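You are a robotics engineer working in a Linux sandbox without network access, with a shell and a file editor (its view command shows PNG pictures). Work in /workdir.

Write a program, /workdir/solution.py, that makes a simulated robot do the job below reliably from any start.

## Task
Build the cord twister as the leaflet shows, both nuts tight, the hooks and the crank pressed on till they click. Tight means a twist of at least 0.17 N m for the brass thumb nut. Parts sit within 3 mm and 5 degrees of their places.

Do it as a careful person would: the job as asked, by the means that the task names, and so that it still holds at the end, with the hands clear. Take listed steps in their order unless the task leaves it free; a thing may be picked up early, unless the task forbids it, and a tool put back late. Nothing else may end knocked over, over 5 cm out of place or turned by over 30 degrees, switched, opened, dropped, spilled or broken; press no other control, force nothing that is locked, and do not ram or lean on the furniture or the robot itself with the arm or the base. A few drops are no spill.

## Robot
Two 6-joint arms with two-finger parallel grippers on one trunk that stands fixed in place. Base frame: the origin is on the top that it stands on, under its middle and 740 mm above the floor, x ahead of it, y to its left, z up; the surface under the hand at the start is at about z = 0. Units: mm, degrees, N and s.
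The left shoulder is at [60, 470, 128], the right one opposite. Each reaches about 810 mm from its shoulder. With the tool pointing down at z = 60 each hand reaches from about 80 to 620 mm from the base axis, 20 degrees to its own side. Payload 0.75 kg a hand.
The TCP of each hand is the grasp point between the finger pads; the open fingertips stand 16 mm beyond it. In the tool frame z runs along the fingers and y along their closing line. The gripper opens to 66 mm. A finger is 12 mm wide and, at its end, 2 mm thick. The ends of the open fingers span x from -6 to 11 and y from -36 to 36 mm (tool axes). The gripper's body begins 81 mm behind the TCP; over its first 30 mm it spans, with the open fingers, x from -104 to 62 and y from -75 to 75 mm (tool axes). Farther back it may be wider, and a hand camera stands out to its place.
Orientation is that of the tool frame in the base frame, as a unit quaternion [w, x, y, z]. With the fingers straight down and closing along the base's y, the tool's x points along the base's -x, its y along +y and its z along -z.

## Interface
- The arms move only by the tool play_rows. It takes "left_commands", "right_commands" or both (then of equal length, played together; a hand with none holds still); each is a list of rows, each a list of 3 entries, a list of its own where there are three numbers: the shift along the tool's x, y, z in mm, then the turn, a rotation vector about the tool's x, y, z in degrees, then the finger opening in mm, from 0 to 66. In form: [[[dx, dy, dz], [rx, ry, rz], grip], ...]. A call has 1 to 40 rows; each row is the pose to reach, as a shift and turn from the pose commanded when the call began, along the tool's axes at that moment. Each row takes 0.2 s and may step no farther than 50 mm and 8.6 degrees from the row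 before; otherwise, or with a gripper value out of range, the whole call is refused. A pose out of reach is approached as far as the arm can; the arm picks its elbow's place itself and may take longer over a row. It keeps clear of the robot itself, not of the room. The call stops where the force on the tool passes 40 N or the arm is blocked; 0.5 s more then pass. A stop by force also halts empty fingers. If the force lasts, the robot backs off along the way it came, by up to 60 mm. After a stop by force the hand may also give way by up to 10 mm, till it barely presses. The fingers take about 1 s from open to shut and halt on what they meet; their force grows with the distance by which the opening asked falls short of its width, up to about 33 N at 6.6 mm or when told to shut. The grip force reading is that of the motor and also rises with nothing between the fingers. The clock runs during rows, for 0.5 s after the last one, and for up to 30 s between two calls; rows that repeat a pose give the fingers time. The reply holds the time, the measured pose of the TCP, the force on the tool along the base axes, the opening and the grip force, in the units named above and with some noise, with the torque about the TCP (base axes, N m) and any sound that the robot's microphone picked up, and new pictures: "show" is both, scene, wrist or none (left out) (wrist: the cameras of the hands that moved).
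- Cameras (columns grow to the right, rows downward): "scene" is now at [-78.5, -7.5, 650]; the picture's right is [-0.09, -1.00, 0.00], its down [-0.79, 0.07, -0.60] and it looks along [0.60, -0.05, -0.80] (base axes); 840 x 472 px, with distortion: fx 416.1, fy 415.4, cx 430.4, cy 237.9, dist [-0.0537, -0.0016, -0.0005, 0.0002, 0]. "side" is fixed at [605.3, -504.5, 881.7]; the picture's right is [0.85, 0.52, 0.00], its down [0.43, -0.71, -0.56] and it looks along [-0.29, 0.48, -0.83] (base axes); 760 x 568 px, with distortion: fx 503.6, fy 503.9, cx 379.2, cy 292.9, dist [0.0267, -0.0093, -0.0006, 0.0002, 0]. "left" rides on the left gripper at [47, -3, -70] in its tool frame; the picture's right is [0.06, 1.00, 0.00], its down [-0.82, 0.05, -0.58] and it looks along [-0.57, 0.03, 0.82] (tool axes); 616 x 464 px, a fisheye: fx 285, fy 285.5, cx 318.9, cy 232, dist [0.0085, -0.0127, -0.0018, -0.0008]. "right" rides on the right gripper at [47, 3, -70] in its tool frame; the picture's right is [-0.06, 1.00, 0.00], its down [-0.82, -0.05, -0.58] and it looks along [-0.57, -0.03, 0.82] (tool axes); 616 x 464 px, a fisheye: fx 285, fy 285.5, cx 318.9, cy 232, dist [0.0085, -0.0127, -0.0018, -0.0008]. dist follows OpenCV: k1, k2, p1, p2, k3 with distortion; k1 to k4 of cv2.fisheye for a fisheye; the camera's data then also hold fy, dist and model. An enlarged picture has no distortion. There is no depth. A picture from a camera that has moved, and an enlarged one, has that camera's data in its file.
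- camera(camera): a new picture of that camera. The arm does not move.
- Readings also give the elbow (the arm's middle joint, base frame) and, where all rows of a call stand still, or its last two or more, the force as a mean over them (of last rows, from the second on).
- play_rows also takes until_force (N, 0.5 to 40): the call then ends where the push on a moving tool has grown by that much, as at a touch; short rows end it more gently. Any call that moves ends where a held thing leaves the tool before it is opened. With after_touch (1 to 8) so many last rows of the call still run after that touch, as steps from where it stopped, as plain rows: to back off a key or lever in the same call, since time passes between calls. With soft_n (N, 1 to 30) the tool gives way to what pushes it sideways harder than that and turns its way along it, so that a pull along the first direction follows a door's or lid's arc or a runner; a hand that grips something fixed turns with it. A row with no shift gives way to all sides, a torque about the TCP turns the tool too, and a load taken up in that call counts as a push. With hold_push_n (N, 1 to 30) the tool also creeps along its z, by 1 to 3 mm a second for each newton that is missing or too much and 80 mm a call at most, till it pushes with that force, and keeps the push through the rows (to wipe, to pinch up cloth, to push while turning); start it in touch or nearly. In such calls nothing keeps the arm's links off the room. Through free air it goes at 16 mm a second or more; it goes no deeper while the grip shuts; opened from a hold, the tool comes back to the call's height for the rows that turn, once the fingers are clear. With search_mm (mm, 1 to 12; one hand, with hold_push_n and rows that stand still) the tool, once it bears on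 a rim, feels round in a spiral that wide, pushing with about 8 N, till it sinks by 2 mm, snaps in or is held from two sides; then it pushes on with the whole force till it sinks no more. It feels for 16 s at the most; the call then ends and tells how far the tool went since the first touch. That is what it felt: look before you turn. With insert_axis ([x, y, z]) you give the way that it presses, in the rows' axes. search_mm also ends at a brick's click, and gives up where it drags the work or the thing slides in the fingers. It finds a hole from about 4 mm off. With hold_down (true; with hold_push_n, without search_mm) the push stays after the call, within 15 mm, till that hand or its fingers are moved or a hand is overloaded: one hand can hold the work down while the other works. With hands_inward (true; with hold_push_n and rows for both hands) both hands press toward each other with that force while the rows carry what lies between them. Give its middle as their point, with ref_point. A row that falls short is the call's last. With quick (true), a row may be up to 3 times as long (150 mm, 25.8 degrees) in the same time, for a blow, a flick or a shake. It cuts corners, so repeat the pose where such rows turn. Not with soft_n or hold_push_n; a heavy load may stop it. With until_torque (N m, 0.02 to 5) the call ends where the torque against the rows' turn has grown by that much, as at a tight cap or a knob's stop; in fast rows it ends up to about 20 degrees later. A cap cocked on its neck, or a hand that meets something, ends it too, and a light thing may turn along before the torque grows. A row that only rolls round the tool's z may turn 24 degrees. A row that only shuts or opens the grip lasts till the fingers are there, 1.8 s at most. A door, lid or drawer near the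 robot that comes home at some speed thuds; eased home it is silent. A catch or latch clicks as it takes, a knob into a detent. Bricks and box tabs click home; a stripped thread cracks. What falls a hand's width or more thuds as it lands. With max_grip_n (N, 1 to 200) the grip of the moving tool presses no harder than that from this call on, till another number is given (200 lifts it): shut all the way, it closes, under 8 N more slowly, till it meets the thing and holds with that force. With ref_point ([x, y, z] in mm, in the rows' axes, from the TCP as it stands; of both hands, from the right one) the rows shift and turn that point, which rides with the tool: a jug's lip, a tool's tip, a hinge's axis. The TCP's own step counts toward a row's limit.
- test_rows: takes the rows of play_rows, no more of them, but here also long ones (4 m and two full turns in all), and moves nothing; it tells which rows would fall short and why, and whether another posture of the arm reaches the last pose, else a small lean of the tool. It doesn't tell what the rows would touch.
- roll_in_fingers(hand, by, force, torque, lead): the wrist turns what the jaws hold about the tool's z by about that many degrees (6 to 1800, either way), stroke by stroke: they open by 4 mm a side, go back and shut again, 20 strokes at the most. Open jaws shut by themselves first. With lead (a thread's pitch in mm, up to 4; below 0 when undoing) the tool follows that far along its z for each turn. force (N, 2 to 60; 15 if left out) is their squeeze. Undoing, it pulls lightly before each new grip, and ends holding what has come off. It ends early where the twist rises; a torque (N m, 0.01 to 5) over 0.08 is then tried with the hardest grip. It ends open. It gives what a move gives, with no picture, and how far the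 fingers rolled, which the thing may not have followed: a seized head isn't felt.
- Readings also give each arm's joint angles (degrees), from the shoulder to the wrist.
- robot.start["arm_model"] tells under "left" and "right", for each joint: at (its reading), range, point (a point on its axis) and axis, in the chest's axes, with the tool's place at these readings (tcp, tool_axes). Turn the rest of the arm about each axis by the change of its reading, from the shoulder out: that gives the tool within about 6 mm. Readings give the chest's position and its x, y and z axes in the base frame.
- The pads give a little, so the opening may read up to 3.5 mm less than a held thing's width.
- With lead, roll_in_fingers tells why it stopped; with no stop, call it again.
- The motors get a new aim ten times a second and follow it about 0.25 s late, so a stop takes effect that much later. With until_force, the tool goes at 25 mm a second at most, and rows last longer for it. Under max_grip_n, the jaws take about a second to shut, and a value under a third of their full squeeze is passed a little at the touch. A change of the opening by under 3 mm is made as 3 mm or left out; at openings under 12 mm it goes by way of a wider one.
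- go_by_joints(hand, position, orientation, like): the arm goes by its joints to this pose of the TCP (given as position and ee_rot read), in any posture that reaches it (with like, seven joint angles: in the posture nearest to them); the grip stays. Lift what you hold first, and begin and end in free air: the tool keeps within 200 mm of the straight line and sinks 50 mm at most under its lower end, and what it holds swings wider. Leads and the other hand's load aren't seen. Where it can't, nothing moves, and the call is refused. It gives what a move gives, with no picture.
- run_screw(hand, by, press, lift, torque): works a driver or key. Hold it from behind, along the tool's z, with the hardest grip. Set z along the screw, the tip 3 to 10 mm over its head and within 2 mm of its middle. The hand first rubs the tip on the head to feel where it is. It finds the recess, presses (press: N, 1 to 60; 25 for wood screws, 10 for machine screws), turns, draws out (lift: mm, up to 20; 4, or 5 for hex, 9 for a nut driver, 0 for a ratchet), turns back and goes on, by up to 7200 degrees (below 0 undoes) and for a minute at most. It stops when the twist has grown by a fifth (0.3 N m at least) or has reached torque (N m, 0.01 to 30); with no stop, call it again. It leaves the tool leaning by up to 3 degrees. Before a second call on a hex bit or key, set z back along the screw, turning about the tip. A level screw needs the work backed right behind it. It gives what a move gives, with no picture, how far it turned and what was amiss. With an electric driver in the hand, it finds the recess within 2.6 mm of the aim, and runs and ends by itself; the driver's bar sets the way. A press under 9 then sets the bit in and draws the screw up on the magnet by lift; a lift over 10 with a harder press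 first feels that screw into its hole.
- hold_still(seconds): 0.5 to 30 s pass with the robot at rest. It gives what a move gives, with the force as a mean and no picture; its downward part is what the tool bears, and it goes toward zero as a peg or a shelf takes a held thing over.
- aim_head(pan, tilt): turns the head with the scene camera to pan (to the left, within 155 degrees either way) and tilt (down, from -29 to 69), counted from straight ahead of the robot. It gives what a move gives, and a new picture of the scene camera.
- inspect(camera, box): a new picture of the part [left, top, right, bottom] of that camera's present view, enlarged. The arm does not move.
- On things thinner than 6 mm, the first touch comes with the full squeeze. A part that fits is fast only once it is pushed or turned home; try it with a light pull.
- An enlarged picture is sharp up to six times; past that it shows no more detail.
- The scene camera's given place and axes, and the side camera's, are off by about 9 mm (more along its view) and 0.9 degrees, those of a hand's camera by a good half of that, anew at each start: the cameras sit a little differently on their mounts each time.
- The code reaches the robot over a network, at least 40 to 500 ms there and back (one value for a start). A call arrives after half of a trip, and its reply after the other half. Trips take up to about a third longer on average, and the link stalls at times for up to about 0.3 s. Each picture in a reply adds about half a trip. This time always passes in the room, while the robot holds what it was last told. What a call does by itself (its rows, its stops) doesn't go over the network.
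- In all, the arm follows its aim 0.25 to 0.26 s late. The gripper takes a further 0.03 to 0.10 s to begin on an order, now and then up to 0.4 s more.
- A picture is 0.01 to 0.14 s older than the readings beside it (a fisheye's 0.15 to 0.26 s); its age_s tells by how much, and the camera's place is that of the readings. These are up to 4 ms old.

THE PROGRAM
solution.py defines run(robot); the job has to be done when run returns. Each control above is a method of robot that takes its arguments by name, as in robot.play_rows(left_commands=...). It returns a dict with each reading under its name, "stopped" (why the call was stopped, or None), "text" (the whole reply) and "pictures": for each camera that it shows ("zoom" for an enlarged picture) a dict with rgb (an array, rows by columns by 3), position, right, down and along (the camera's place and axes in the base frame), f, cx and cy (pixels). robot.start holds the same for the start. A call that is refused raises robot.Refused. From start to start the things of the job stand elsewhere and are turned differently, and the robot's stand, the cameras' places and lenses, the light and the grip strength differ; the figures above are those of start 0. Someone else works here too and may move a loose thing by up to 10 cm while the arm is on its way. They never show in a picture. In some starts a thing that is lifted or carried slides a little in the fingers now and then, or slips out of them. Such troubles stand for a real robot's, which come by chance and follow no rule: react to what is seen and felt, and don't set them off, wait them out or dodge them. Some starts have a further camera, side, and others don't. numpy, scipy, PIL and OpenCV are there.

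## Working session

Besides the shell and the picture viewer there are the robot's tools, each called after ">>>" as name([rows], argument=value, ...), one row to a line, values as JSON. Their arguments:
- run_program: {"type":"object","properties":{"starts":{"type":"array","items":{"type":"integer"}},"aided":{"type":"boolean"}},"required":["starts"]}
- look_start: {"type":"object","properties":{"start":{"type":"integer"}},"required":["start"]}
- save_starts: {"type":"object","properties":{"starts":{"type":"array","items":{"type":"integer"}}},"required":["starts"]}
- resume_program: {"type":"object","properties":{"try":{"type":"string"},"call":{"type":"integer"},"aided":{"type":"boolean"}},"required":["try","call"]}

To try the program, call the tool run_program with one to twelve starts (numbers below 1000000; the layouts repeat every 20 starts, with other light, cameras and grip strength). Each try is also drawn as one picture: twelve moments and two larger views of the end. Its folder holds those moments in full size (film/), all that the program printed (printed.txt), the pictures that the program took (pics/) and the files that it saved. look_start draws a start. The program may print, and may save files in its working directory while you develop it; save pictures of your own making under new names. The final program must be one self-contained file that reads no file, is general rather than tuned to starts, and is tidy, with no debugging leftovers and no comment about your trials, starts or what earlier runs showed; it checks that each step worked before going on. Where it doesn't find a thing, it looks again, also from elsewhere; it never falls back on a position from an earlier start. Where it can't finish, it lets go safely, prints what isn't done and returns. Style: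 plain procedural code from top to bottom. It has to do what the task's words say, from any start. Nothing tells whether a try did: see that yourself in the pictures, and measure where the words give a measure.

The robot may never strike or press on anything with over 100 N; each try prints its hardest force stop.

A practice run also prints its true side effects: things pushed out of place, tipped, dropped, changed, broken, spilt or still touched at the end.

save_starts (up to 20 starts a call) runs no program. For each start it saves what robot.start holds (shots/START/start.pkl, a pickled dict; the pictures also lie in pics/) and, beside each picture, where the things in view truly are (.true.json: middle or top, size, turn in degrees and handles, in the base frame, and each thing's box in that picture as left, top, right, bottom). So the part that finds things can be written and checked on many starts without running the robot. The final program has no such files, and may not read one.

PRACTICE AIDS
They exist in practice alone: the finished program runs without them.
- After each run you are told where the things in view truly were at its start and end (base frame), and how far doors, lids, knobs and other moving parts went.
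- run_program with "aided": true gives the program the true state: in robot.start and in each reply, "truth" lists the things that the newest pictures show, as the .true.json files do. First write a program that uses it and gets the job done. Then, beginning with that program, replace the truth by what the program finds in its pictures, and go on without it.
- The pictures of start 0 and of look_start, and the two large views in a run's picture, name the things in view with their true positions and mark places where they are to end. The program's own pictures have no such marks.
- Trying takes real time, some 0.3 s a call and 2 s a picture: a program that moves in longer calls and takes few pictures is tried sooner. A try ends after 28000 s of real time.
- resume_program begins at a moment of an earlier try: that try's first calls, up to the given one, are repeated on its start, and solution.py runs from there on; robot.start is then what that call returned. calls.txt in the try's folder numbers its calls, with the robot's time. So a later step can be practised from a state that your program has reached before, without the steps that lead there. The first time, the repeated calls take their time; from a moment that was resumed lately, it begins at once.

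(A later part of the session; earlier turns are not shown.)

>>> run_program(starts=[0])

```text
start 0: the program ran to its end; ended at 5 s after 9 calls; force stops 0; side effects: none; picture: runs/002_start0/film.png
truly, at the start (base frame, mm): cord twister bed middle [339.0, -14.0, 26.0], turned -25.0 degrees; plain white gear middle [384.0, 183.0, 12.0], turned -176.0 degrees; plain white gear middle [309.0, 225.0, 12.0], turned 8.0 degrees; orange hook gear middle [427.0, 367.0, 23.0], turned -110.0 degrees; orange hook gear middle [442.0, 144.0, 20.0], turned -16.0 degrees; orange hook gear middle [413.0, 285.0, 23.0], turned -134.0 degrees; large black gear middle [304.0, 360.0, 23.0], turned 26.0 degrees; cover plate middle [333.0, -371.0, 17.0], turned -5.0 degrees; brass thumb nut middle [410.0, -314.0, 13.0], turned 80.0 degrees; brass thumb nut middle [330.0, -268.0, 13.0], turned -156.0 degrees; red hook middle [306.0, -214.0, 14.0], turned -167.0 degrees; red hook middle [415.0, -196.0, 14.0], turned 34.0 degrees; red hook middle [381.0, -264.0, 14.0], turned 108.0 degrees; black crank middle [229.0, -248.0, 14.0], turned 91.0 degrees; parts board middle [339.0, -302.0, 10.0], turned -95.0 degrees; leaflet middle [617.0, -117.0, 133.0], turned -87.0 degrees
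truly, at the end (base frame, mm): cord twister bed middle [339.0, -14.0, 26.0], turned -25.0 degrees; plain white gear middle [384.0, 183.0, 12.0], turned -176.0 degrees; plain white gear middle [309.0, 225.0, 12.0], turned 8.0 degrees; orange hook gear middle [427.0, 367.0, 23.0], turned -110.0 degrees; orange hook gear middle [442.0, 144.0, 20.0], turned -16.0 degrees; orange hook gear middle [413.0, 285.0, 23.0], turned -134.0 degrees; large black gear middle [304.0, 360.0, 23.0], turned 26.0 degrees; cover plate middle [333.0, -371.0, 17.0], turned -5.0 degrees; brass thumb nut middle [410.0, -314.0, 13.0], turned 80.0 degrees; brass thumb nut middle [330.0, -268.0, 13.0], turned -156.0 degrees; red hook middle [306.0, -214.0, 14.0], turned -167.0 degrees; red hook middle [415.0, -196.0, 14.0], turned 34.0 degrees; red hook middle [381.0, -264.0, 14.0], turned 108.0 degrees; black crank middle [229.0, -248.0, 14.0], turned 91.0 degrees; parts board middle [339.0, -302.0, 10.0], turned -95.0 degrees; parts board middle [361.0, 279.0, 7.0], turned -91.0 degrees
 127.9]
chest axes: [[1.0, 0.0, 0.0], [0.0, 1.0, 0.0], [0.0, 0.0, 1.0]]
head pan, tilt: [-5.2, 52.9]
2.42 times; it has an f, cx and cy of its own
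{'position': array([-78.5,  -7.5, 650. ]), 'right': array([-0.0906, -0.9959,  0.    ]), 'down': array([-0.7944,  0.0723, -0.6031]), 'along': array([ 0.6006, -0.0547, -0.7977]), 'f': 1008.2, 'cx': 377.3, 'cy': 578.7, 'age_s': 0.034, 'rgb': (475, 840, 3)}
5.10 times; it has an f, cx and cy of its own
{'position': array([-78.5,  -7.5, 650. ]), 'right': array([-0.0906, -0.9959,  0.    ]), 'down': array([-0.7944,  0.0723, -0.6031]), 'along': array([ 0.6006, -0.0546, -0.7977]), 'f': 2122.5, 'cx': 629.7, 'cy': 1053.3, 'age_s': 0.025, 'rgb': (475, 840, 3)}
5.05 times; it has an f, cx and cy of its own
{'position': array([-78.5,  -7.4, 650. ]), 'right': array([-0.0906, -0.9959,  0.    ]), 'down': array([-0.7944,  0.0723, -0.6031]), 'along': array([ 0.6006, -0.0546, -0.7977]), 'f': 2101.8, 'cx': 48.8, 'cy': 1099.0, 'age_s': 0.04, 'rgb': (475, 840, 3)}
4.45 times; it has an f, cx and cy of its own
{'position': array([-78.5,  -7.4, 650. ]), 'right': array([-0.0906, -0.9959,  0.    ]), 'down': array([-0.7944,  0.0723, -0.6031]), 'along': array([ 0.6006, -0.0546, -0.7977]), 'f': 1849.9, 'cx': 579.2, 'cy': 687.7, 'age_s': 0.031, 'rgb': (475, 840, 3)}
4.64 times; it has an f, cx and cy of its own
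{'position': array([-78.5,  -7.4, 650. ]), 'right': array([-0.0906, -0.9959,  0.    ]), 'down': array([-0.7944,  0.0723, -0.6031]), 'along': array([ 0.6006, -0.0546, -0.7977]), 'f': 1931.0, 'cx': 69.4, 'cy': 743.6, 'age_s': 0.055, 'rgb': (475, 840, 3)}
3.25 times; it has an f, cx and cy of its own
{'position': array([-78.5,  -7.4, 650. ]), 'right': array([-0.0906, -0.9959,  0.    ]), 'down': array([-0.7944,  0.0723, -0.6031]), 'along': array([ 0.6006, -0.0546, -0.7977]), 'f': 1352.2, 'cx': 486.7, 'cy': 156.4, 'age_s': 0.037, 'rgb': (475, 840, 3)}
3.32 times; it has an f, cx and cy of its own
{'position': array([-78.5,  -7.4, 650. ]), 'right': array([-0.0906, -0.9959,  0.    ]), 'down': array([-0.7944,  0.0723, -0.6031]), 'along': array([ 0.6006, -0.0546, -0.7977]), 'f': 1380.6, 'cx': -67.5, 'cy': 195.8, 'age_s': 0.028, 'rgb': (475, 840, 3)}
3.18 times; it has an f, cx and cy of its own
{'position': array([-78.5,  -7.4, 650. ]), 'right': array([-0.0906, -0.9959,  0.    ]), 'down': array([-0.7944,  0.0723, -0.6031]), 'along': array([ 0.6006, -0.0546, -0.7977]), 'f': 1322.4, 'cx': 998.2, 'cy': 139.6, 'age_s': 0.042, 'rgb': (475, 840, 3)}
```

```bash
cd /workdir; ls -R runs/002_start0 | head -60; cat runs/002_start0/calls.txt; head -30 runs/002_start0/printed.txt
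```

```text
runs/002_start0:
calls.txt
film
film.png
pics
printed.txt
solution.py

runs/002_start0/film:
00_0s.png
01_0s.png
02_0s.png
03_3s.png
04_3s.png
05_3s.png
06_3s.png
07_3s.png
08_3s.png
09_5s.png
10_5s.png
11_5s.png

runs/002_start0/pics:
000_left.json
000_left.png
000_right.json
000_right.png
000_scene.json
000_scene.png
000_side.json
000_side.png
001_scene.json
001_scene.png
002_zoom.json
002_zoom.png
003_zoom.json
003_zoom.png
004_zoom.json
004_zoom.png
005_zoom.json
005_zoom.png
006_zoom.json
006_zoom.png
007_zoom.json
007_zoom.png
008_zoom.json
008_zoom.png
009_zoom.json
009_zoom.png
1 2.7 s play_rows
2 3.0 s inspect
3 3.2 s inspect
4 3.5 s inspect
5 3.8 s inspect
6 4.1 s inspect
7 4.4 s inspect
8 4.7 s inspect
9 5.0 s inspect
time_s: 2.7
left_position: [304.0, 331.7, 334.2]
left_ee_rot: [-0.005, 0.002, 1.0, 0.003]
left_ft_force: [6.8, -3.9, 5.2]
left_ft_torque: [-0.1, -0.22, 0.04]
left_grip_width: 66.0
left_grasp_force: 0.1
left_joint angles: [29.5, -11.3, 0.0, 81.8, 0.0, 110.1, 29.3]
left_elbow: [60.2, 470.1, 433.9]
right_position: [340.1, -396.0, 313.0]
right_ee_rot: [-0.014, 0.0, 1.0, -0.003]
right_ft_force: [0.0, 0.5, -5.7]
right_ft_torque: [0.02, -0.28, -0.05]
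right_grip_width: 66.0
right_grasp_force: 0.1
right_joint angles: [14.8, -10.1, 0.0, 84.9, 0.0, 106.9, 14.8]
right_elbow: [66.0, -468.0, 434.2]
left joints allow a turn about the tool's z of: [200.0, -140.0]
right joints allow a turn about the tool's z of: [160.0, -190.0]
chest position: [0.0, 0.0, 127.9]
chest axes: [[1.0, 0.0, 0.0], [0.0, 1.0, 0.0], [0.0, 0.0, 1.0]]
head pan, tilt: [-5.2, 52.9]
2.42 times; it has an f, cx and cy of its own
{'position': array([-78.5,  -7.5, 650. ]), 'right': array([-0.0906, -0.9959,  0.    ]), 'down': array([-0.7944,  0.0723, -0.6031]), 'along': array([ 0.6006, -0.0547, -0.7977]), 'f': 1008.2, 'cx': 377.3, 'cy': 578.7, 'age_s': 0.034, 'rgb': (475, 840, 3)}
5.10 times; it has an f, cx and cy of its own
{'position': array([-78.5,  -7.5, 650. ]), 'right': array([-0.0906, -0.9959,  0.    ]), 'down': array([-0.7944,  0.0723, -0.6031]), 'along': array([ 0.6006, -0.0546, -0.7977]), 'f': 2122.5, 'cx': 629.7, 'cy': 1053.3, 'age_s': 0.025, 'rgb': (475, 840, 3)}
5.05 times; it has an f, cx and cy of its own
{'position': array([-78.5,  -7.4, 650. ]), 'right': array([-0.0906, -0.9959,  0.    ]), 'down': array([-0.7944,  0.0723, -0.6031]), 'along': array([ 0.6006, -0.0546, -0.7977]), 'f': 2101.8, 'cx': 48.8, 'cy': 1099.0, 'age_s': 0.04, 'rgb': (475, 840, 3)}
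4.45 times; it has an f, cx and cy of its own
{'position': array([-78.5,  -7.4, 650. ]), 'right': array([-0.0906, -0.9959,  0.    ]), 'down': array([-0.7944,  0.0723, -0.6031]), 'along': array([ 0.6006, -0.0546, -0.7977]), 'f': 1849.9, 'cx': 579.2, 'cy': 687.7, 'age_s': 0.031, 'rgb': (475, 840, 3)}
```

View /workdir/runs/002_start0/pics/002_zoom.png

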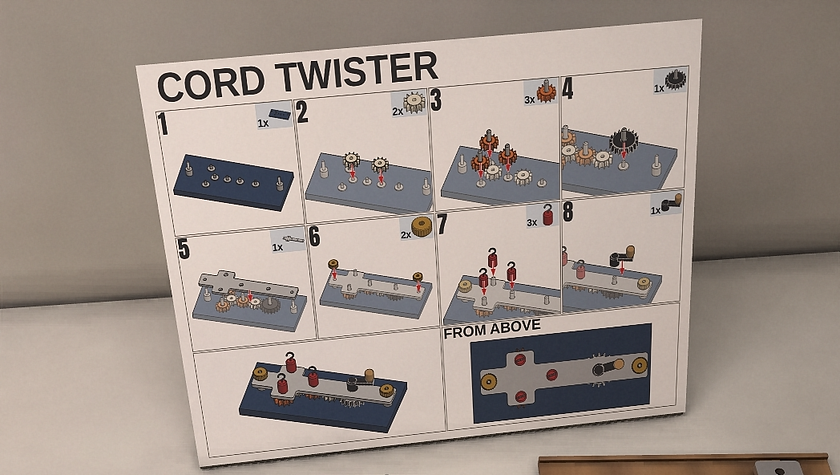

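```bash
cd /workdir; python3 -c "
import cv2,numpy as np
P='runs/002_start0/pics/%03d_zoom.png'
s=[cv2.imread(P%i) for i in (3,4,5,6)]
cv2.imwrite('tmp/a.png',np.vstack([np.hstack(s[:2]),np.hstack(s[2:])]))
s=[cv2.imread(P%i) for i in (7,8,9,9)]
cv2.imwrite('tmp/b.png',np.vstack([np.hstack(s[:2]),np.hstack(s[2:])]))
"
```

```text
(no output)
```

View /workdir/tmp/a.png

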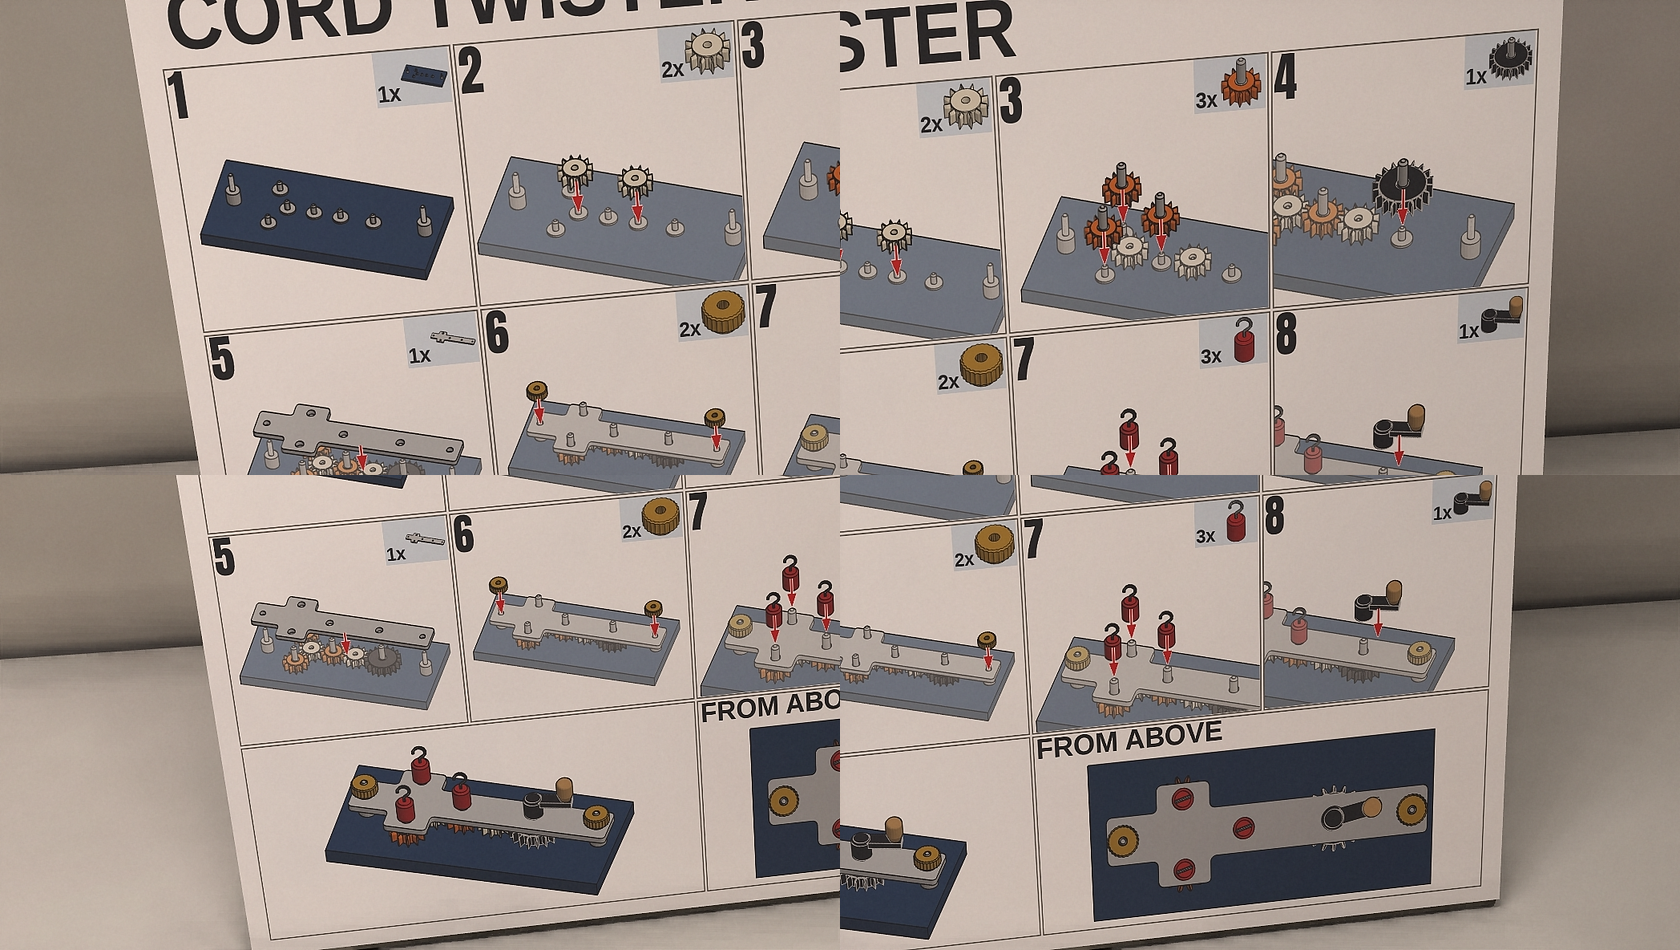

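View /workdir/tmp/b.png

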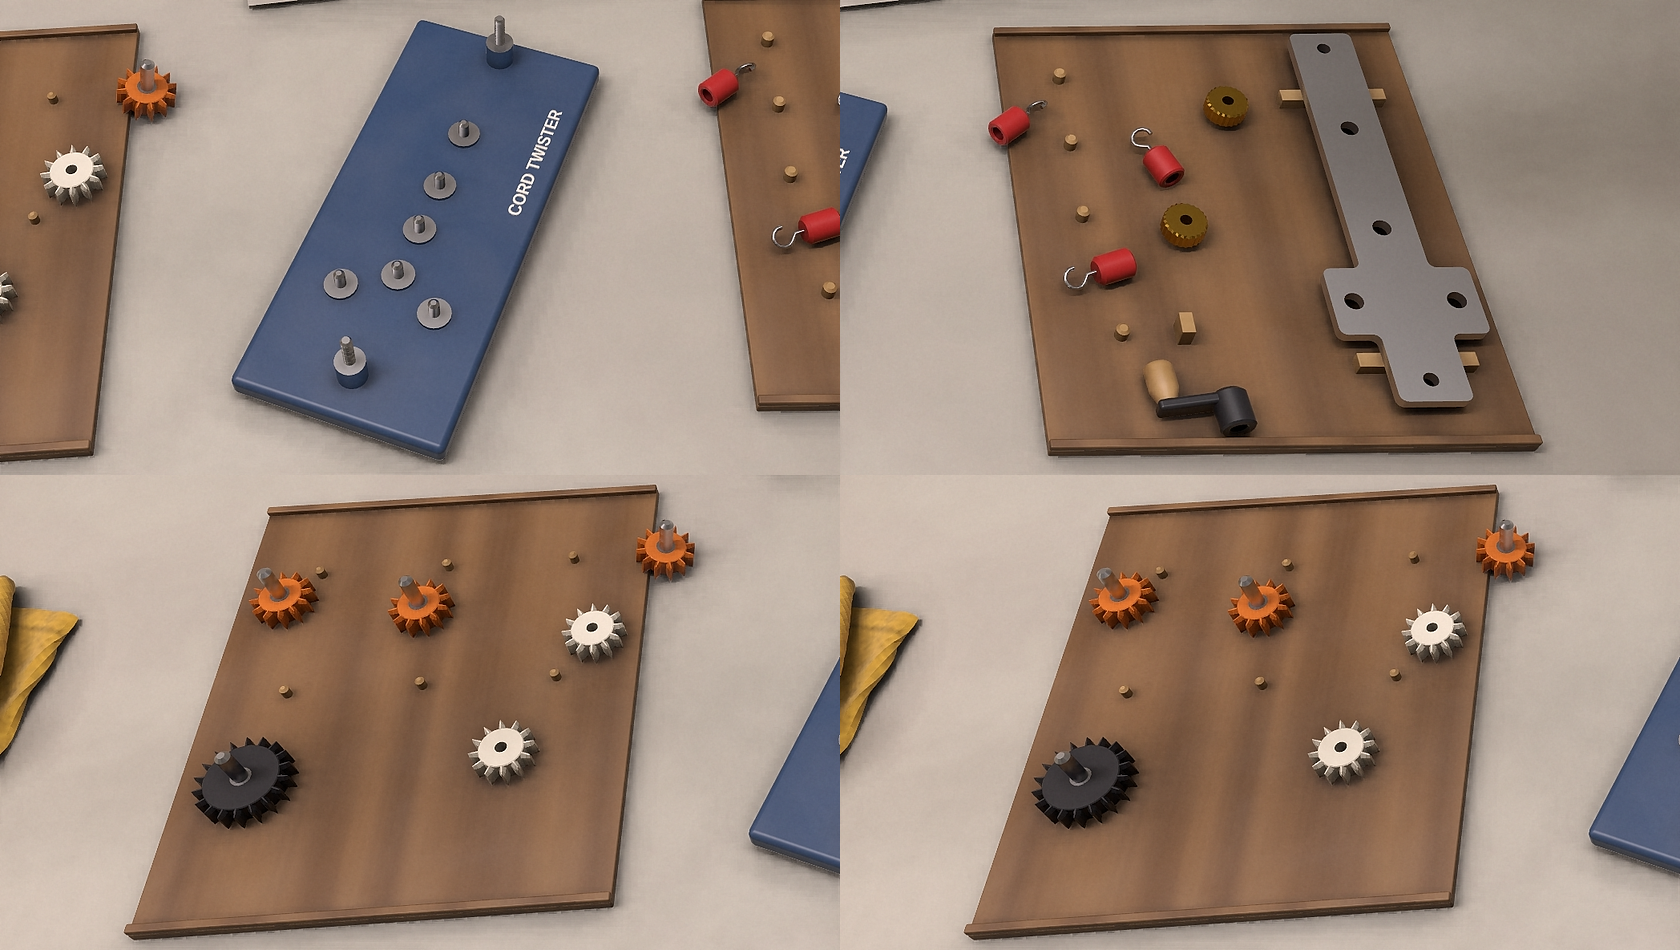

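```bash
cd /workdir; cat > solution.py <<'EOF'
import numpy as np, pickle, json
from scipy.spatial.transform import Rotation as Rot
def R_of(q): return Rot.from_quat([q[1],q[2],q[3],q[0]]).as_matrix()
DOWN=np.diag([-1.,1,-1])
def run(robot):
    print(robot.start.keys())
    print(json.dumps(robot.start["truth"]))
    cmd={h:[np.array(robot.start[h+"_position"]),R_of(robot.start[h+"_ee_rot"])] for h in ("left","right")}
    def move(h,p,R,g=66,**kw):
        p0,R0=cmd[h]
        d=R0.T@(np.array(p)-p0); w=Rot.from_matrix(R0.T@R).as_rotvec(degrees=True)
        n=int(max(np.linalg.norm(d)/30,np.linalg.norm(w)/8,1))+1
        rows=[[list(d*i/n),list(w*i/n),g] for i in range(1,n+1)]
        r=robot.play_rows(**{h+"_commands":rows},**kw)
        cmd[h]=[np.array(p,float),R]
        print(h,p,'->',r[h+"_position"],np.round(Rot.from_matrix(R_of(r[h+"_ee_rot"])@R.T).as_rotvec(degrees=True),2),r[h+"_ft_force"],r[h+"_ft_torque"],r["stopped"],r["time_s"])
        return r
    def zoom(h,P,half,pic):
        d=np.array(P)-pic["position"]
        x,y,z=d@pic["right"],d@pic["down"],d@pic["along"]
        th=np.arctan2(np.hypot(x,y),z); s=th/np.hypot(x,y)*pic["f"]
        u,v=pic["cx"]+x*s,pic["cy"]+y*s
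        box=[int(max(0,u-half*1.33)),int(max(0,v-half)),int(min(616,u+half*1.33)),int(min(464,v+half))]
        r=robot.inspect(camera=h,box=box)
        print(box,r["text"],{k:(v if k!='rgb' else v.shape) for k,v in r["pictures"]["zoom"].items()})
    r=move("right",[306,-214,70],DOWN,show="wrist"); print(r["text"]); print(r.keys()); print(json.dumps(r.get("truth")))
    zoom("right",[306,-214,14],60,r["pictures"]["right"])
    zoom("right",[330,-268,14],60,r["pictures"]["right"])
    r=move("right",[229,-248,70],DOWN,show="wrist")
    zoom("right",[229,-248,14],80,r["pictures"]["right"])
    r=move("right",[229,-248,150],DOWN)
    r=move("right",[300,0,150],DOWN,show="wrist")
    r=move("right",[300,0,80],DOWN,show="wrist")
    zoom("right",[300,0,20],80,r["pictures"]["right"])
    r=move("right",[300,0,80],DOWN,g=0,show="wrist")
    r=move("left",[413,285,70],DOWN,show="wrist")
    zoom("left",[413,285,23],60,r["pictures"]["left"])
    r=move("left",[309,225,70],DOWN,show="wrist")
    zoom("left",[309,225,12],60,r["pictures"]["left"])
    r=move("left",[304,360,70],DOWN,show="wrist")
    zoom("left",[304,360,23],80,r["pictures"]["left"])
EOF
```

```text
(no output)
```

>>> run_program(starts=[0], aided=true)

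```text
start 0: the program ran to its end; ended at 19 s after 16 calls; force stops 0; side effects: none; picture: runs/003_start0/film.png
truly, at the start (base frame, mm): cord twister bed middle [339.0, -14.0, 26.0], turned -25.0 degrees; plain white gear middle [384.0, 183.0, 12.0], turned -176.0 degrees; plain white gear middle [309.0, 225.0, 12.0], turned 8.0 degrees; orange hook gear middle [427.0, 367.0, 23.0], turned -110.0 degrees; orange hook gear middle [442.0, 144.0, 20.0], turned -16.0 degrees; orange hook gear middle [413.0, 285.0, 23.0], turned -134.0 degrees; large black gear middle [304.0, 360.0, 23.0], turned 26.0 degrees; cover plate middle [333.0, -371.0, 17.0], turned -5.0 degrees; brass thumb nut middle [410.0, -314.0, 13.0], turned 80.0 degrees; brass thumb nut middle [330.0, -268.0, 13.0], turned -156.0 degrees; red hook middle [306.0, -214.0, 14.0], turned -167.0 degrees; red hook middle [415.0, -196.0, 14.0], turned 34.0 degrees; red hook middle [381.0, -264.0, 14.0], turned 108.0 degrees; black crank middle [229.0, -248.0, 14.0], turned 91.0 degrees; parts board middle [339.0, -302.0, 10.0], turned -95.0 degrees; leaflet middle [617.0, -117.0, 133.0], turned -87.0 degrees
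truly, at the end (base frame, mm): cord twister bed middle [339.0, -14.0, 26.0], turned -25.0 degrees; plain white gear middle [384.0, 183.0, 12.0], turned -176.0 degrees; plain white gear middle [309.0, 225.0, 12.0], turned 8.0 degrees; orange hook gear middle [427.0, 367.0, 23.0], turned -110.0 degrees; orange hook gear middle [442.0, 144.0, 20.0], turned -16.0 degrees; orange hook gear middle [413.0, 285.0, 23.0], turned -134.0 degrees; large black gear middle [304.0, 360.0, 23.0], turned 26.0 degrees; cover plate middle [333.0, -371.0, 17.0], turned -5.0 degrees; brass thumb nut middle [410.0, -314.0, 13.0], turned 80.0 degrees; brass thumb nut middle [330.0, -268.0, 13.0], turned -156.0 degrees; red hook middle [306.0, -214.0, 14.0], turned -167.0 degrees; red hook middle [415.0, -196.0, 14.0], turned 34.0 degrees; red hook middle [381.0, -264.0, 14.0], turned 108.0 degrees; black crank middle [229.0, -248.0, 14.0], turned 91.0 degrees; parts board middle [361.0, 279.0, 7.0], turned -91.0 degrees; yellow t-shirt middle [362.0, 591.0, 32.0], its own corners (two of the hem, then the upper outer ends) [[441.0, 596.0, 1.0], [369.0, 587.0, 1.0], [312.0, 689.0, 1.0], [417.0, 514.0, 1.0]], the middle of its top edge [278.0, 614.0, 5.0], 20% lying open
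, 'rgb': (616, 616, 3)}
right [229, -248, 70] -> [230.1, -248.0, 70.5] [ 0.11  0.23 -0.11] [5.1, 6.0, -0.6] [-0.17, 0.17, 0.0] None 4.0
[210, 78, 423, 238] 2.47 times; it has an f, cx and cy of its own {'position': array([ 182.4, -244.8,  140.5]), 'right': array([6.30e-02, 9.98e-01, 8.00e-04]), 'down': array([ 0.8191, -0.0521,  0.5713]), 'along': array([ 0.5701, -0.0354, -0.8208]), 'f': 703.4, 'cx': 315.5, 'cy': 522.8, 'age_s': 0.229, 'rgb': (616, 616, 3)}
right [229, -248, 150] -> [228.0, -250.3, 146.1] [-0.23  0.46 -0.11] [0.5, 0.4, -5.2] [0.25, -0.11, 0.01] None 5.7
right [300, 0, 150] -> [300.0, -3.7, 151.3] [0.11 0.   0.  ] [-7.5, -14.1, -4.2] [0.24, -0.01, 0.01] None 8.2
right [300, 0, 80] -> [302.5, 1.0, 87.5] [ 0.57 -0.23 -0.11] [1.3, 3.2, 4.0] [-0.16, 0.23, -0.01] None 9.6
[207, 68, 420, 228] 2.43 times; it has an f, cx and cy of its own {'position': array([254.8,   4.2, 156.3]), 'right': array([0.0631, 0.9979, 0.0076]), 'down': array([ 0.8158, -0.0559,  0.5757]), 'along': array([ 0.5749, -0.0301, -0.8177]), 'f': 691.3, 'cx': 325.4, 'cy': 550.6, 'age_s': 0.222, 'rgb': (616, 616, 3)}
right [300, 0, 80] -> [302.7, 0.2, 84.5] [ 0.11 -0.34 -0.23] [-2.8, -4.5, 0.3] [0.15, -0.01, 0.0] None 11.9
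left [413, 285, 70] -> [412.1, 282.0, 77.3] [-0.34 -0.11  0.  ] [0.9, -1.0, 3.3] [0.15, 0.11, -0.04] None 14.5
[244, 102, 403, 222] 3.50 times; it has an f, cx and cy of its own {'position': array([365.6, 279.9, 146.9]), 'right': array([-0.056 ,  0.9984, -0.0081]), 'down': array([0.816 , 0.0505, 0.5758]), 'along': array([ 0.5754,  0.0257, -0.8175]), 'f': 998.3, 'cx': 289.1, 'cy': 577.5, 'age_s': 0.23, 'rgb': (616, 616, 3)}
left [309, 225, 70] -> [311.8, 223.1, 67.5] [ 0.34  0.57 -0.11] [6.4, -6.4, -1.6] [0.13, 0.14, -0.01] None 16.6
[241, 95, 400, 215] 3.47 times; it has an f, cx and cy of its own {'position': array([265.8, 221. , 138.1]), 'right': array([-0.0568,  0.9984,  0.0054]), 'down': array([0.8243, 0.0438, 0.5645]), 'along': array([ 0.5634,  0.0365, -0.8254]), 'f': 989.5, 'cx': 301.2, 'cy': 602.6, 'age_s': 0.229, 'rgb': (616, 616, 3)}
left [304, 360, 70] -> [306.6, 354.8, 68.2] [-0.23  0.34 -0.23] [6.5, -4.1, -0.6] [0.13, 0.12, -0.04] None 18.7
[222, 83, 435, 243] 2.48 times; it has an f, cx and cy of its own {'position': array([260.2, 353.5, 138.7]), 'right': array([-0.0559,  0.9985, -0.0028]), 'down': array([0.8226, 0.0477, 0.5665]), 'along': array([ 0.5658,  0.0294, -0.824 ]), 'f': 707.8, 'cx': 276.9, 'cy': 510.7, 'age_s': 0.227, 'rgb': (616, 616, 3)}
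```

>>> look_start(start=0)

```text
time_s: 0.0
left_position: [301.9, 184.7, 283.7]
left_ee_rot: [-0.005, 0.001, 1.0, 0.007]
left_ft_force: [0.6, 0.4, 0.5]
left_ft_torque: [-0.02, -0.03, -0.03]
left_grip_width: 66.0
left_grasp_force: 0.0
left_joint angles: [49.7, 4.7, 0.0, 73.6, 0.0, 102.7, 49.6]
left_elbow: [114.2, 406.0, 422.0]
right_position: [339.1, -96.4, 213.8]
right_ee_rot: [-0.005, -0.002, 1.0, -0.007]
right_ft_force: [0.1, 0.8, -0.1]
right_ft_torque: [0.02, 0.0, -0.02]
right_grip_width: 66.0
right_grasp_force: 0.0
right_joint angles: [53.2, 22.9, 0.0, 60.9, 0.0, 97.2, 53.0]
right_elbow: [163.0, -332.8, 381.0]
chest position: [0.0, 0.0, 127.9]
chest axes: [[1.0, 0.0004, 0.0], [-0.0004, 1.0, 0.0], [0.0, 0.0, 1.0]]
head pan, tilt: [-5.2, 52.9]
pictures: runs/004_start0/pics/000_scene.png, runs/004_start0/pics/000_right.png, runs/004_start0/pics/000_left.png, runs/004_start0/pics/000_side.png
```

```bash
cd /workdir; cat > mont.py <<'EOF'
import sys,cv2,numpy as np,glob,os
def mont(files,out,cols=3,w=None):
    ims=[]
    for f in files:
        im=cv2.imread(f) if isinstance(f,str) else f
        if w: im=cv2.resize(im,(w,int(im.shape[0]*w/im.shape[1])),interpolation=cv2.INTER_AREA)
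        if isinstance(f,str): cv2.putText(im,os.path.basename(f)[:-4],(4,16),cv2.FONT_HERSHEY_SIMPLEX,0.55,(0,255,0),2)
        ims.append(im)
    H=max(i.shape[0] for i in ims);W=max(i.shape[1] for i in ims)
    rows=(len(ims)+cols-1)//cols
    M=np.zeros((rows*H,cols*W,3),np.uint8)
    for k,i in enumerate(ims):
        M[k//cols*H:k//cols*H+i.shape[0],k%cols*W:k%cols*W+i.shape[1]]=i
    cv2.imwrite(out,M)
if __name__=="__main__":
    out,cols,w=sys.argv[1],int(sys.argv[2]),int(sys.argv[3])
    mont(sys.argv[4:],out,cols,w or None)
EOF
ls runs/003_start0/pics; head -c 5000 runs/003_start0/printed.txt | tail -c 2500; python3 mont.py tmp/a.png 3 0 runs/003_start0/pics/*zoom.png;  python3 mont.py tmp/b.png 3 0 runs/003_start0/pics/0{0[1-9],1?}_{left,right}.png 2>&1 | tail -1
```

```text
000_left.json
000_left.png
000_right.json
000_right.png
000_scene.json
000_scene.png
000_side.json
000_side.png
001_right.json
001_right.png
002_zoom.json
002_zoom.png
003_zoom.json
003_zoom.png
004_right.json
004_right.png
005_zoom.json
005_zoom.png
008_right.json
008_right.png
009_right.json
009_right.png
010_zoom.json
010_zoom.png
011_right.json
011_right.png
013_left.json
013_left.png
014_zoom.json
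014_zoom.png
015_left.json
015_left.png
016_zoom.json
016_zoom.png
017_left.json
017_left.png
019_zoom.json
019_zoom.png
top_z": [0.0, 19.0]}, {"name": "leaflet", "centre": [617.0, -117.0, 133.0], "size": [420.0, 193.0, 265.0], "yaw": -87.0, "tilt": 0, "foot_top_z": [0.0, 265.0]}]
right [306, -214, 70] -> [306.4, -211.9, 68.9] [-0.23  0.46 -0.11] [7.7, 7.9, -1.5] [-0.2, 0.1, 0.05] None 2.1
time_s: 2.1
left_position: [302.0, 184.5, 283.7]
left_ee_rot: [-0.004, 0.001, 1.0, 0.007]
left_ft_force: [1.9, -2.8, 3.7]
left_ft_torque: [0.14, 0.17, -0.01]
left_grip_width: 66.0
left_grasp_force: 0.1
left_joint angles: [49.7, 4.7, 0.0, 73.6, 0.0, 102.7, 49.6]
left_elbow: [114.2, 406.0, 422.0]
right_position: [306.4, -211.9, 68.9]
right_ee_rot: [-0.004, 0.001, 1.0, -0.002]
right_ft_force: [7.7, 7.9, -1.5]
right_ft_torque: [-0.2, 0.1, 0.05]
right_grip_width: 66.0
right_grasp_force: 0.1
right_joint angles: [46.2, 7.5, 0.0, 112.3, 0.3, 60.7, 46.1]
right_elbow: [128.0, -399.0, 417.9]
right joints allow a turn about the tool's z of: [130.0, -220.0]
chest position: [0.0, 0.0, 127.9]
chest axes: [[1.0, 0.0, 0.0], [0.0, 1.0, 0.0], [0.0, 0.0, 1.0]]
head pan, tilt: [-5.2, 52.9]
dict_keys(['stopped', 'text', 'time_s', 'left_position', 'left_ee_rot', 'left_ft_force', 'left_ft_torque', 'left_grip_width', 'left_grasp_force', 'left_joint angles', 'left_elbow', 'right_position', 'right_ee_rot', 'right_ft_force', 'right_ft_torque', 'right_grip_width', 'right_grasp_force', 'right_joint angles', 'right_elbow', "right joints allow a turn about the tool's z of", 'chest position', 'chest axes', 'head pan, tilt', 'truth', 'pictures'])
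[{"name": "cord twister bed", "centre": [339.0, -14.0, 26.0], "size": [260.0, 116.0, 52.0], "yaw": -25.0, "tilt": 0, "foot_top_z": [0.0, 52.0]}, {"name": "plain white gear", "centre": [384.0, 183.0, 12.0], "size": [34.0, 34.0, 12.0], "yaw": -176.0, "tilt": 0, "foot_top_z": [6.0, 18.0]}, {"name": "plain white gear", "centre": [309.0, 225.0, 12.0], "size": [34.0, 34.0, 12.0], "yaw": 8.0, "tilt": 0, "foot_top_z": [6.0, 18.0]}, {"name": "orange hook gear", "centre": [427.0, 367.0, 23.0], "size": [34.0, 34.0, 34.0], "yaw": -110.0, "tilt": 0, "foot_top_z": [6.0, 40.0]}, {"name": "orange hook gear", "centre": [442.0, 144.0, 20.0], "size": [34.0, 34.0, 34.0], "yaw": -16.0, "tilt": 14, "foot_top_z": [-1.0, 42.0]}, {"name": "orange hook gear", "centre": [413.0, 285.0, 23.0], "size": [34.0, 34.0, 34.0], "yaw": -134.0, "tilt": 0, "foot_top_z": [6.0, 40.0]}, {"name": "large black gear", "centre": [304.0, 360.0, 23.0], "size": [49.0, 49.0, 34.0], "yaw": 26.0, "tilt": 0, "foot_top_z": [6.0, 40.0AttributeError: 'NoneType' object has no attribute 'shape'
```

View /workdir/tmp/a.png

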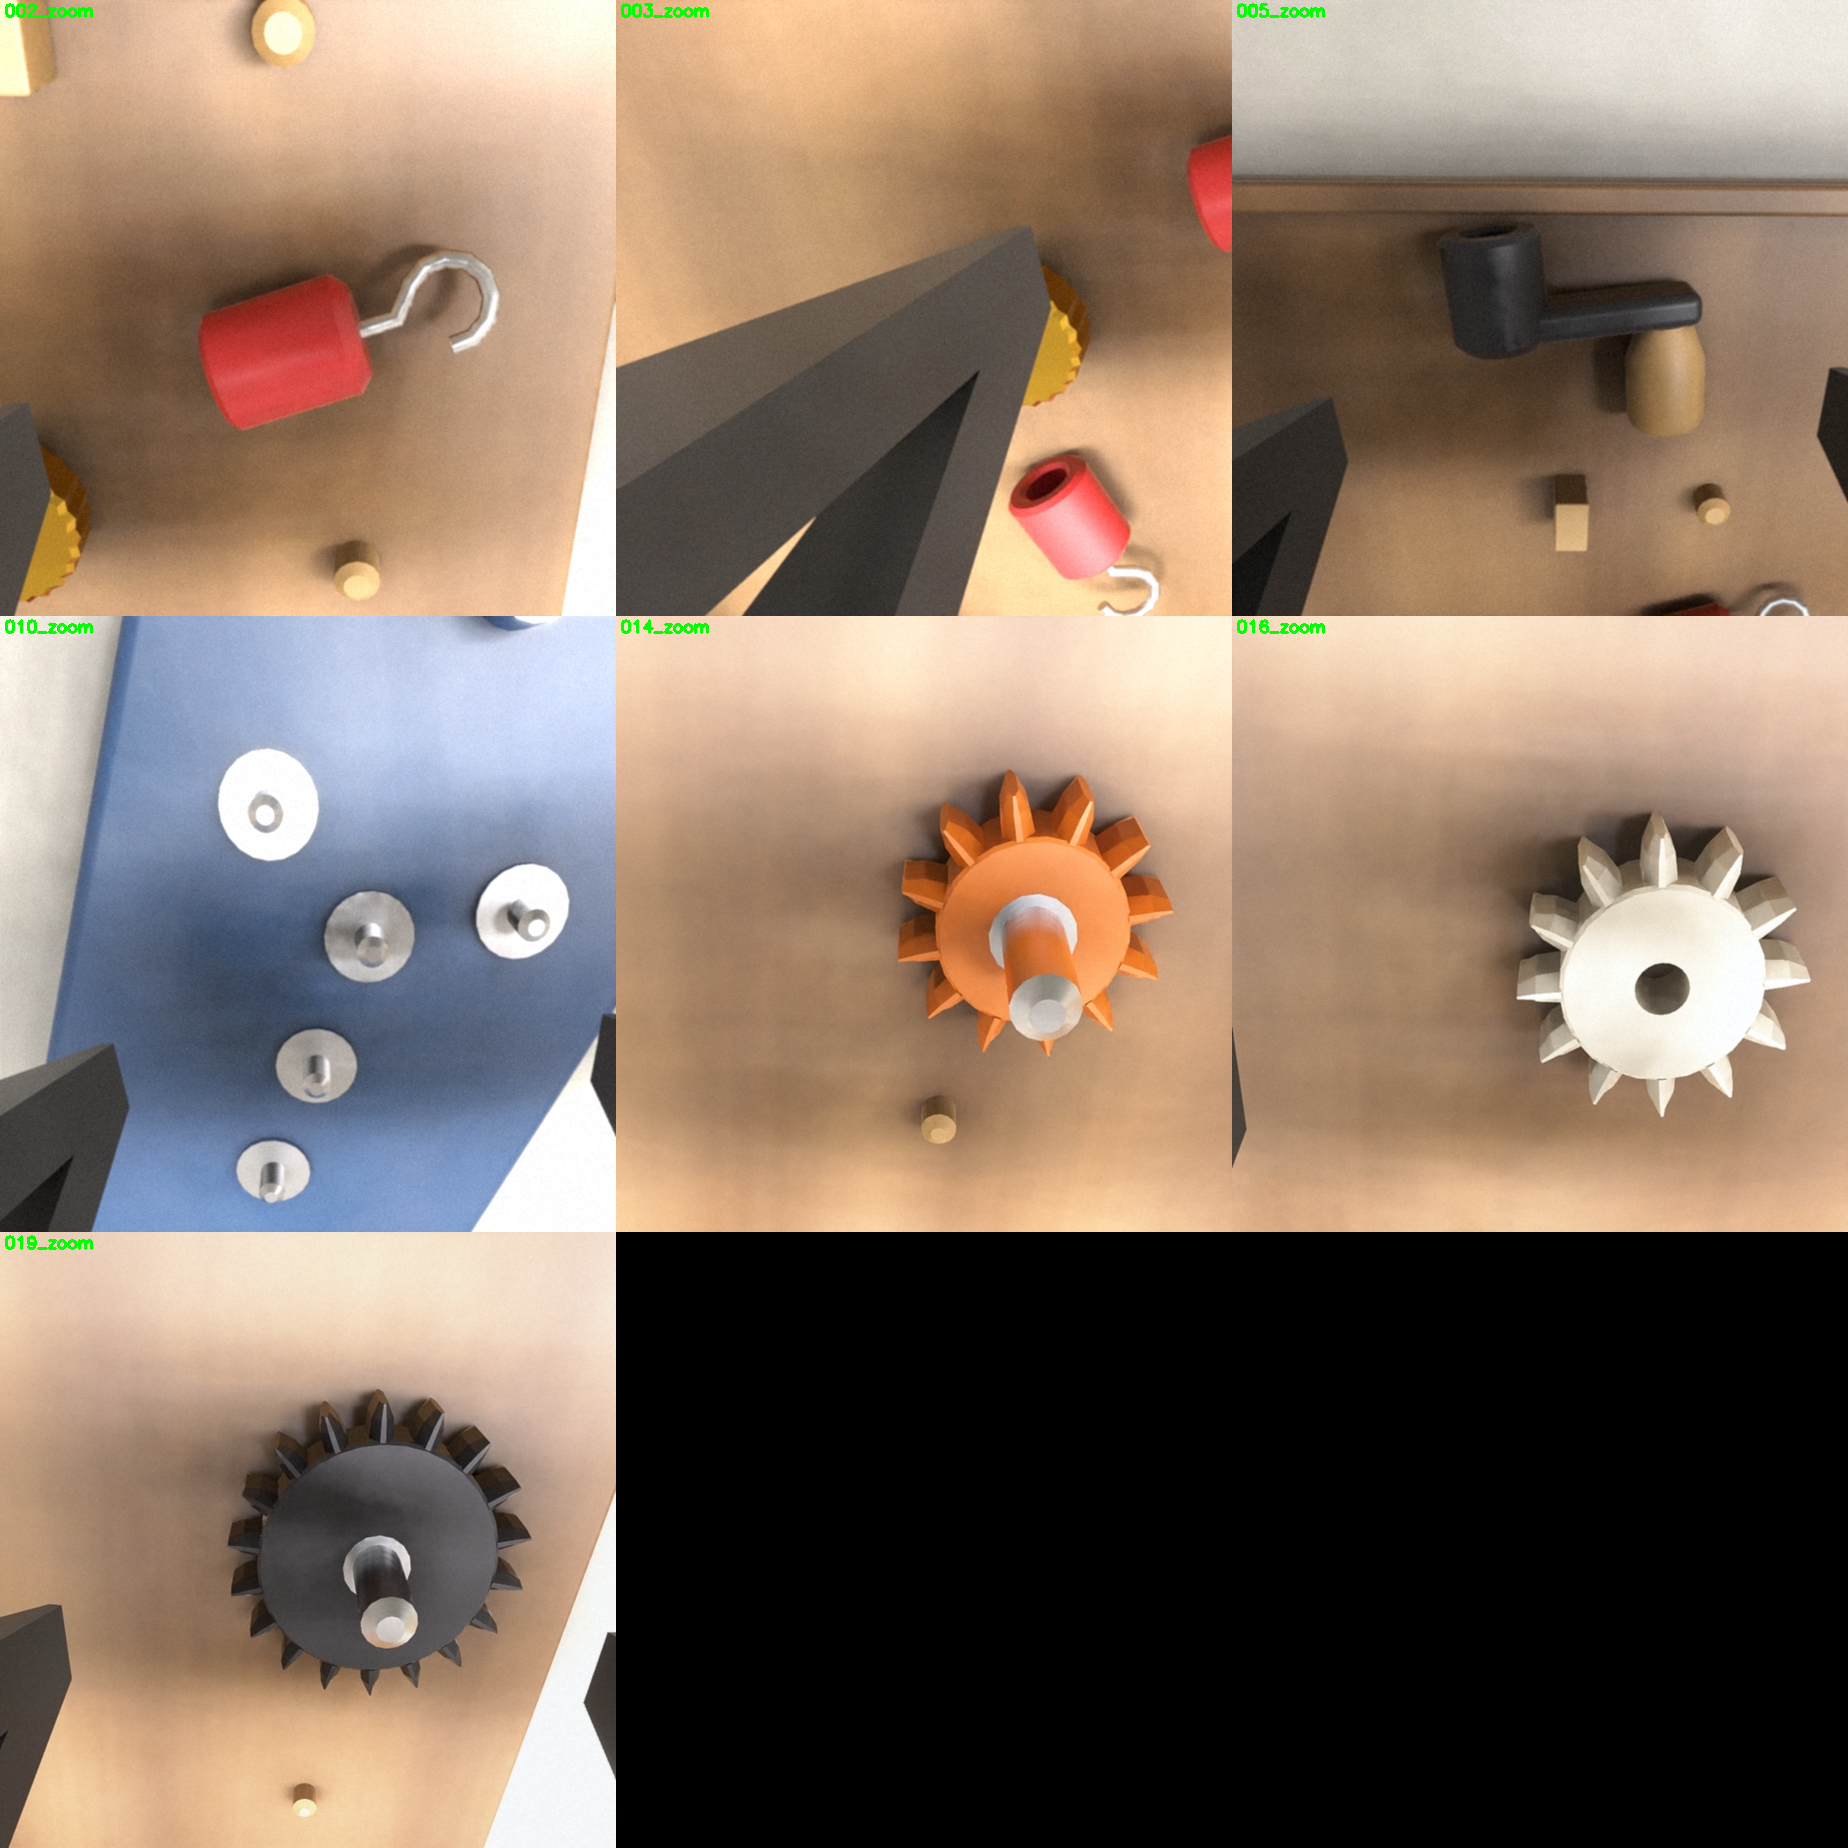

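```bash
cd /workdir; P=runs/003_start0/pics; python3 mont.py tmp/b.png 3 0 $P/001_right.png $P/004_right.png $P/008_right.png $P/009_right.png $P/011_right.png $P/013_left.png; grep -v '^\[{' runs/003_start0/printed.txt | grep -E '^(left|right) \['; cat runs/003_start0/calls.txt
```

```text
right [306, -214, 70] -> [306.4, -211.9, 68.9] [-0.23  0.46 -0.11] [7.7, 7.9, -1.5] [-0.2, 0.1, 0.05] None 2.1
right [229, -248, 70] -> [230.1, -248.0, 70.5] [ 0.11  0.23 -0.11] [5.1, 6.0, -0.6] [-0.17, 0.17, 0.0] None 4.0
right [229, -248, 150] -> [228.0, -250.3, 146.1] [-0.23  0.46 -0.11] [0.5, 0.4, -5.2] [0.25, -0.11, 0.01] None 5.7
right [300, 0, 150] -> [300.0, -3.7, 151.3] [0.11 0.   0.  ] [-7.5, -14.1, -4.2] [0.24, -0.01, 0.01] None 8.2
right [300, 0, 80] -> [302.5, 1.0, 87.5] [ 0.57 -0.23 -0.11] [1.3, 3.2, 4.0] [-0.16, 0.23, -0.01] None 9.6
right [300, 0, 80] -> [302.7, 0.2, 84.5] [ 0.11 -0.34 -0.23] [-2.8, -4.5, 0.3] [0.15, -0.01, 0.0] None 11.9
left [413, 285, 70] -> [412.1, 282.0, 77.3] [-0.34 -0.11  0.  ] [0.9, -1.0, 3.3] [0.15, 0.11, -0.04] None 14.5
left [309, 225, 70] -> [311.8, 223.1, 67.5] [ 0.34  0.57 -0.11] [6.4, -6.4, -1.6] [0.13, 0.14, -0.01] None 16.6
left [304, 360, 70] -> [306.6, 354.8, 68.2] [-0.23  0.34 -0.23] [6.5, -4.1, -0.6] [0.13, 0.12, -0.04] None 18.7
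1 2.1 s play_rows
2 2.4 s inspect
3 2.6 s inspect
4 4.0 s play_rows
5 4.3 s inspect
6 5.7 s play_rows
7 8.2 s play_rows
8 9.6 s play_rows
9 9.9 s inspect
10 11.9 s play_rows
11 14.5 s play_rows
12 14.8 s inspect
13 16.6 s play_rows
14 16.9 s inspect
15 18.7 s play_rows
16 19.0 s inspect
```

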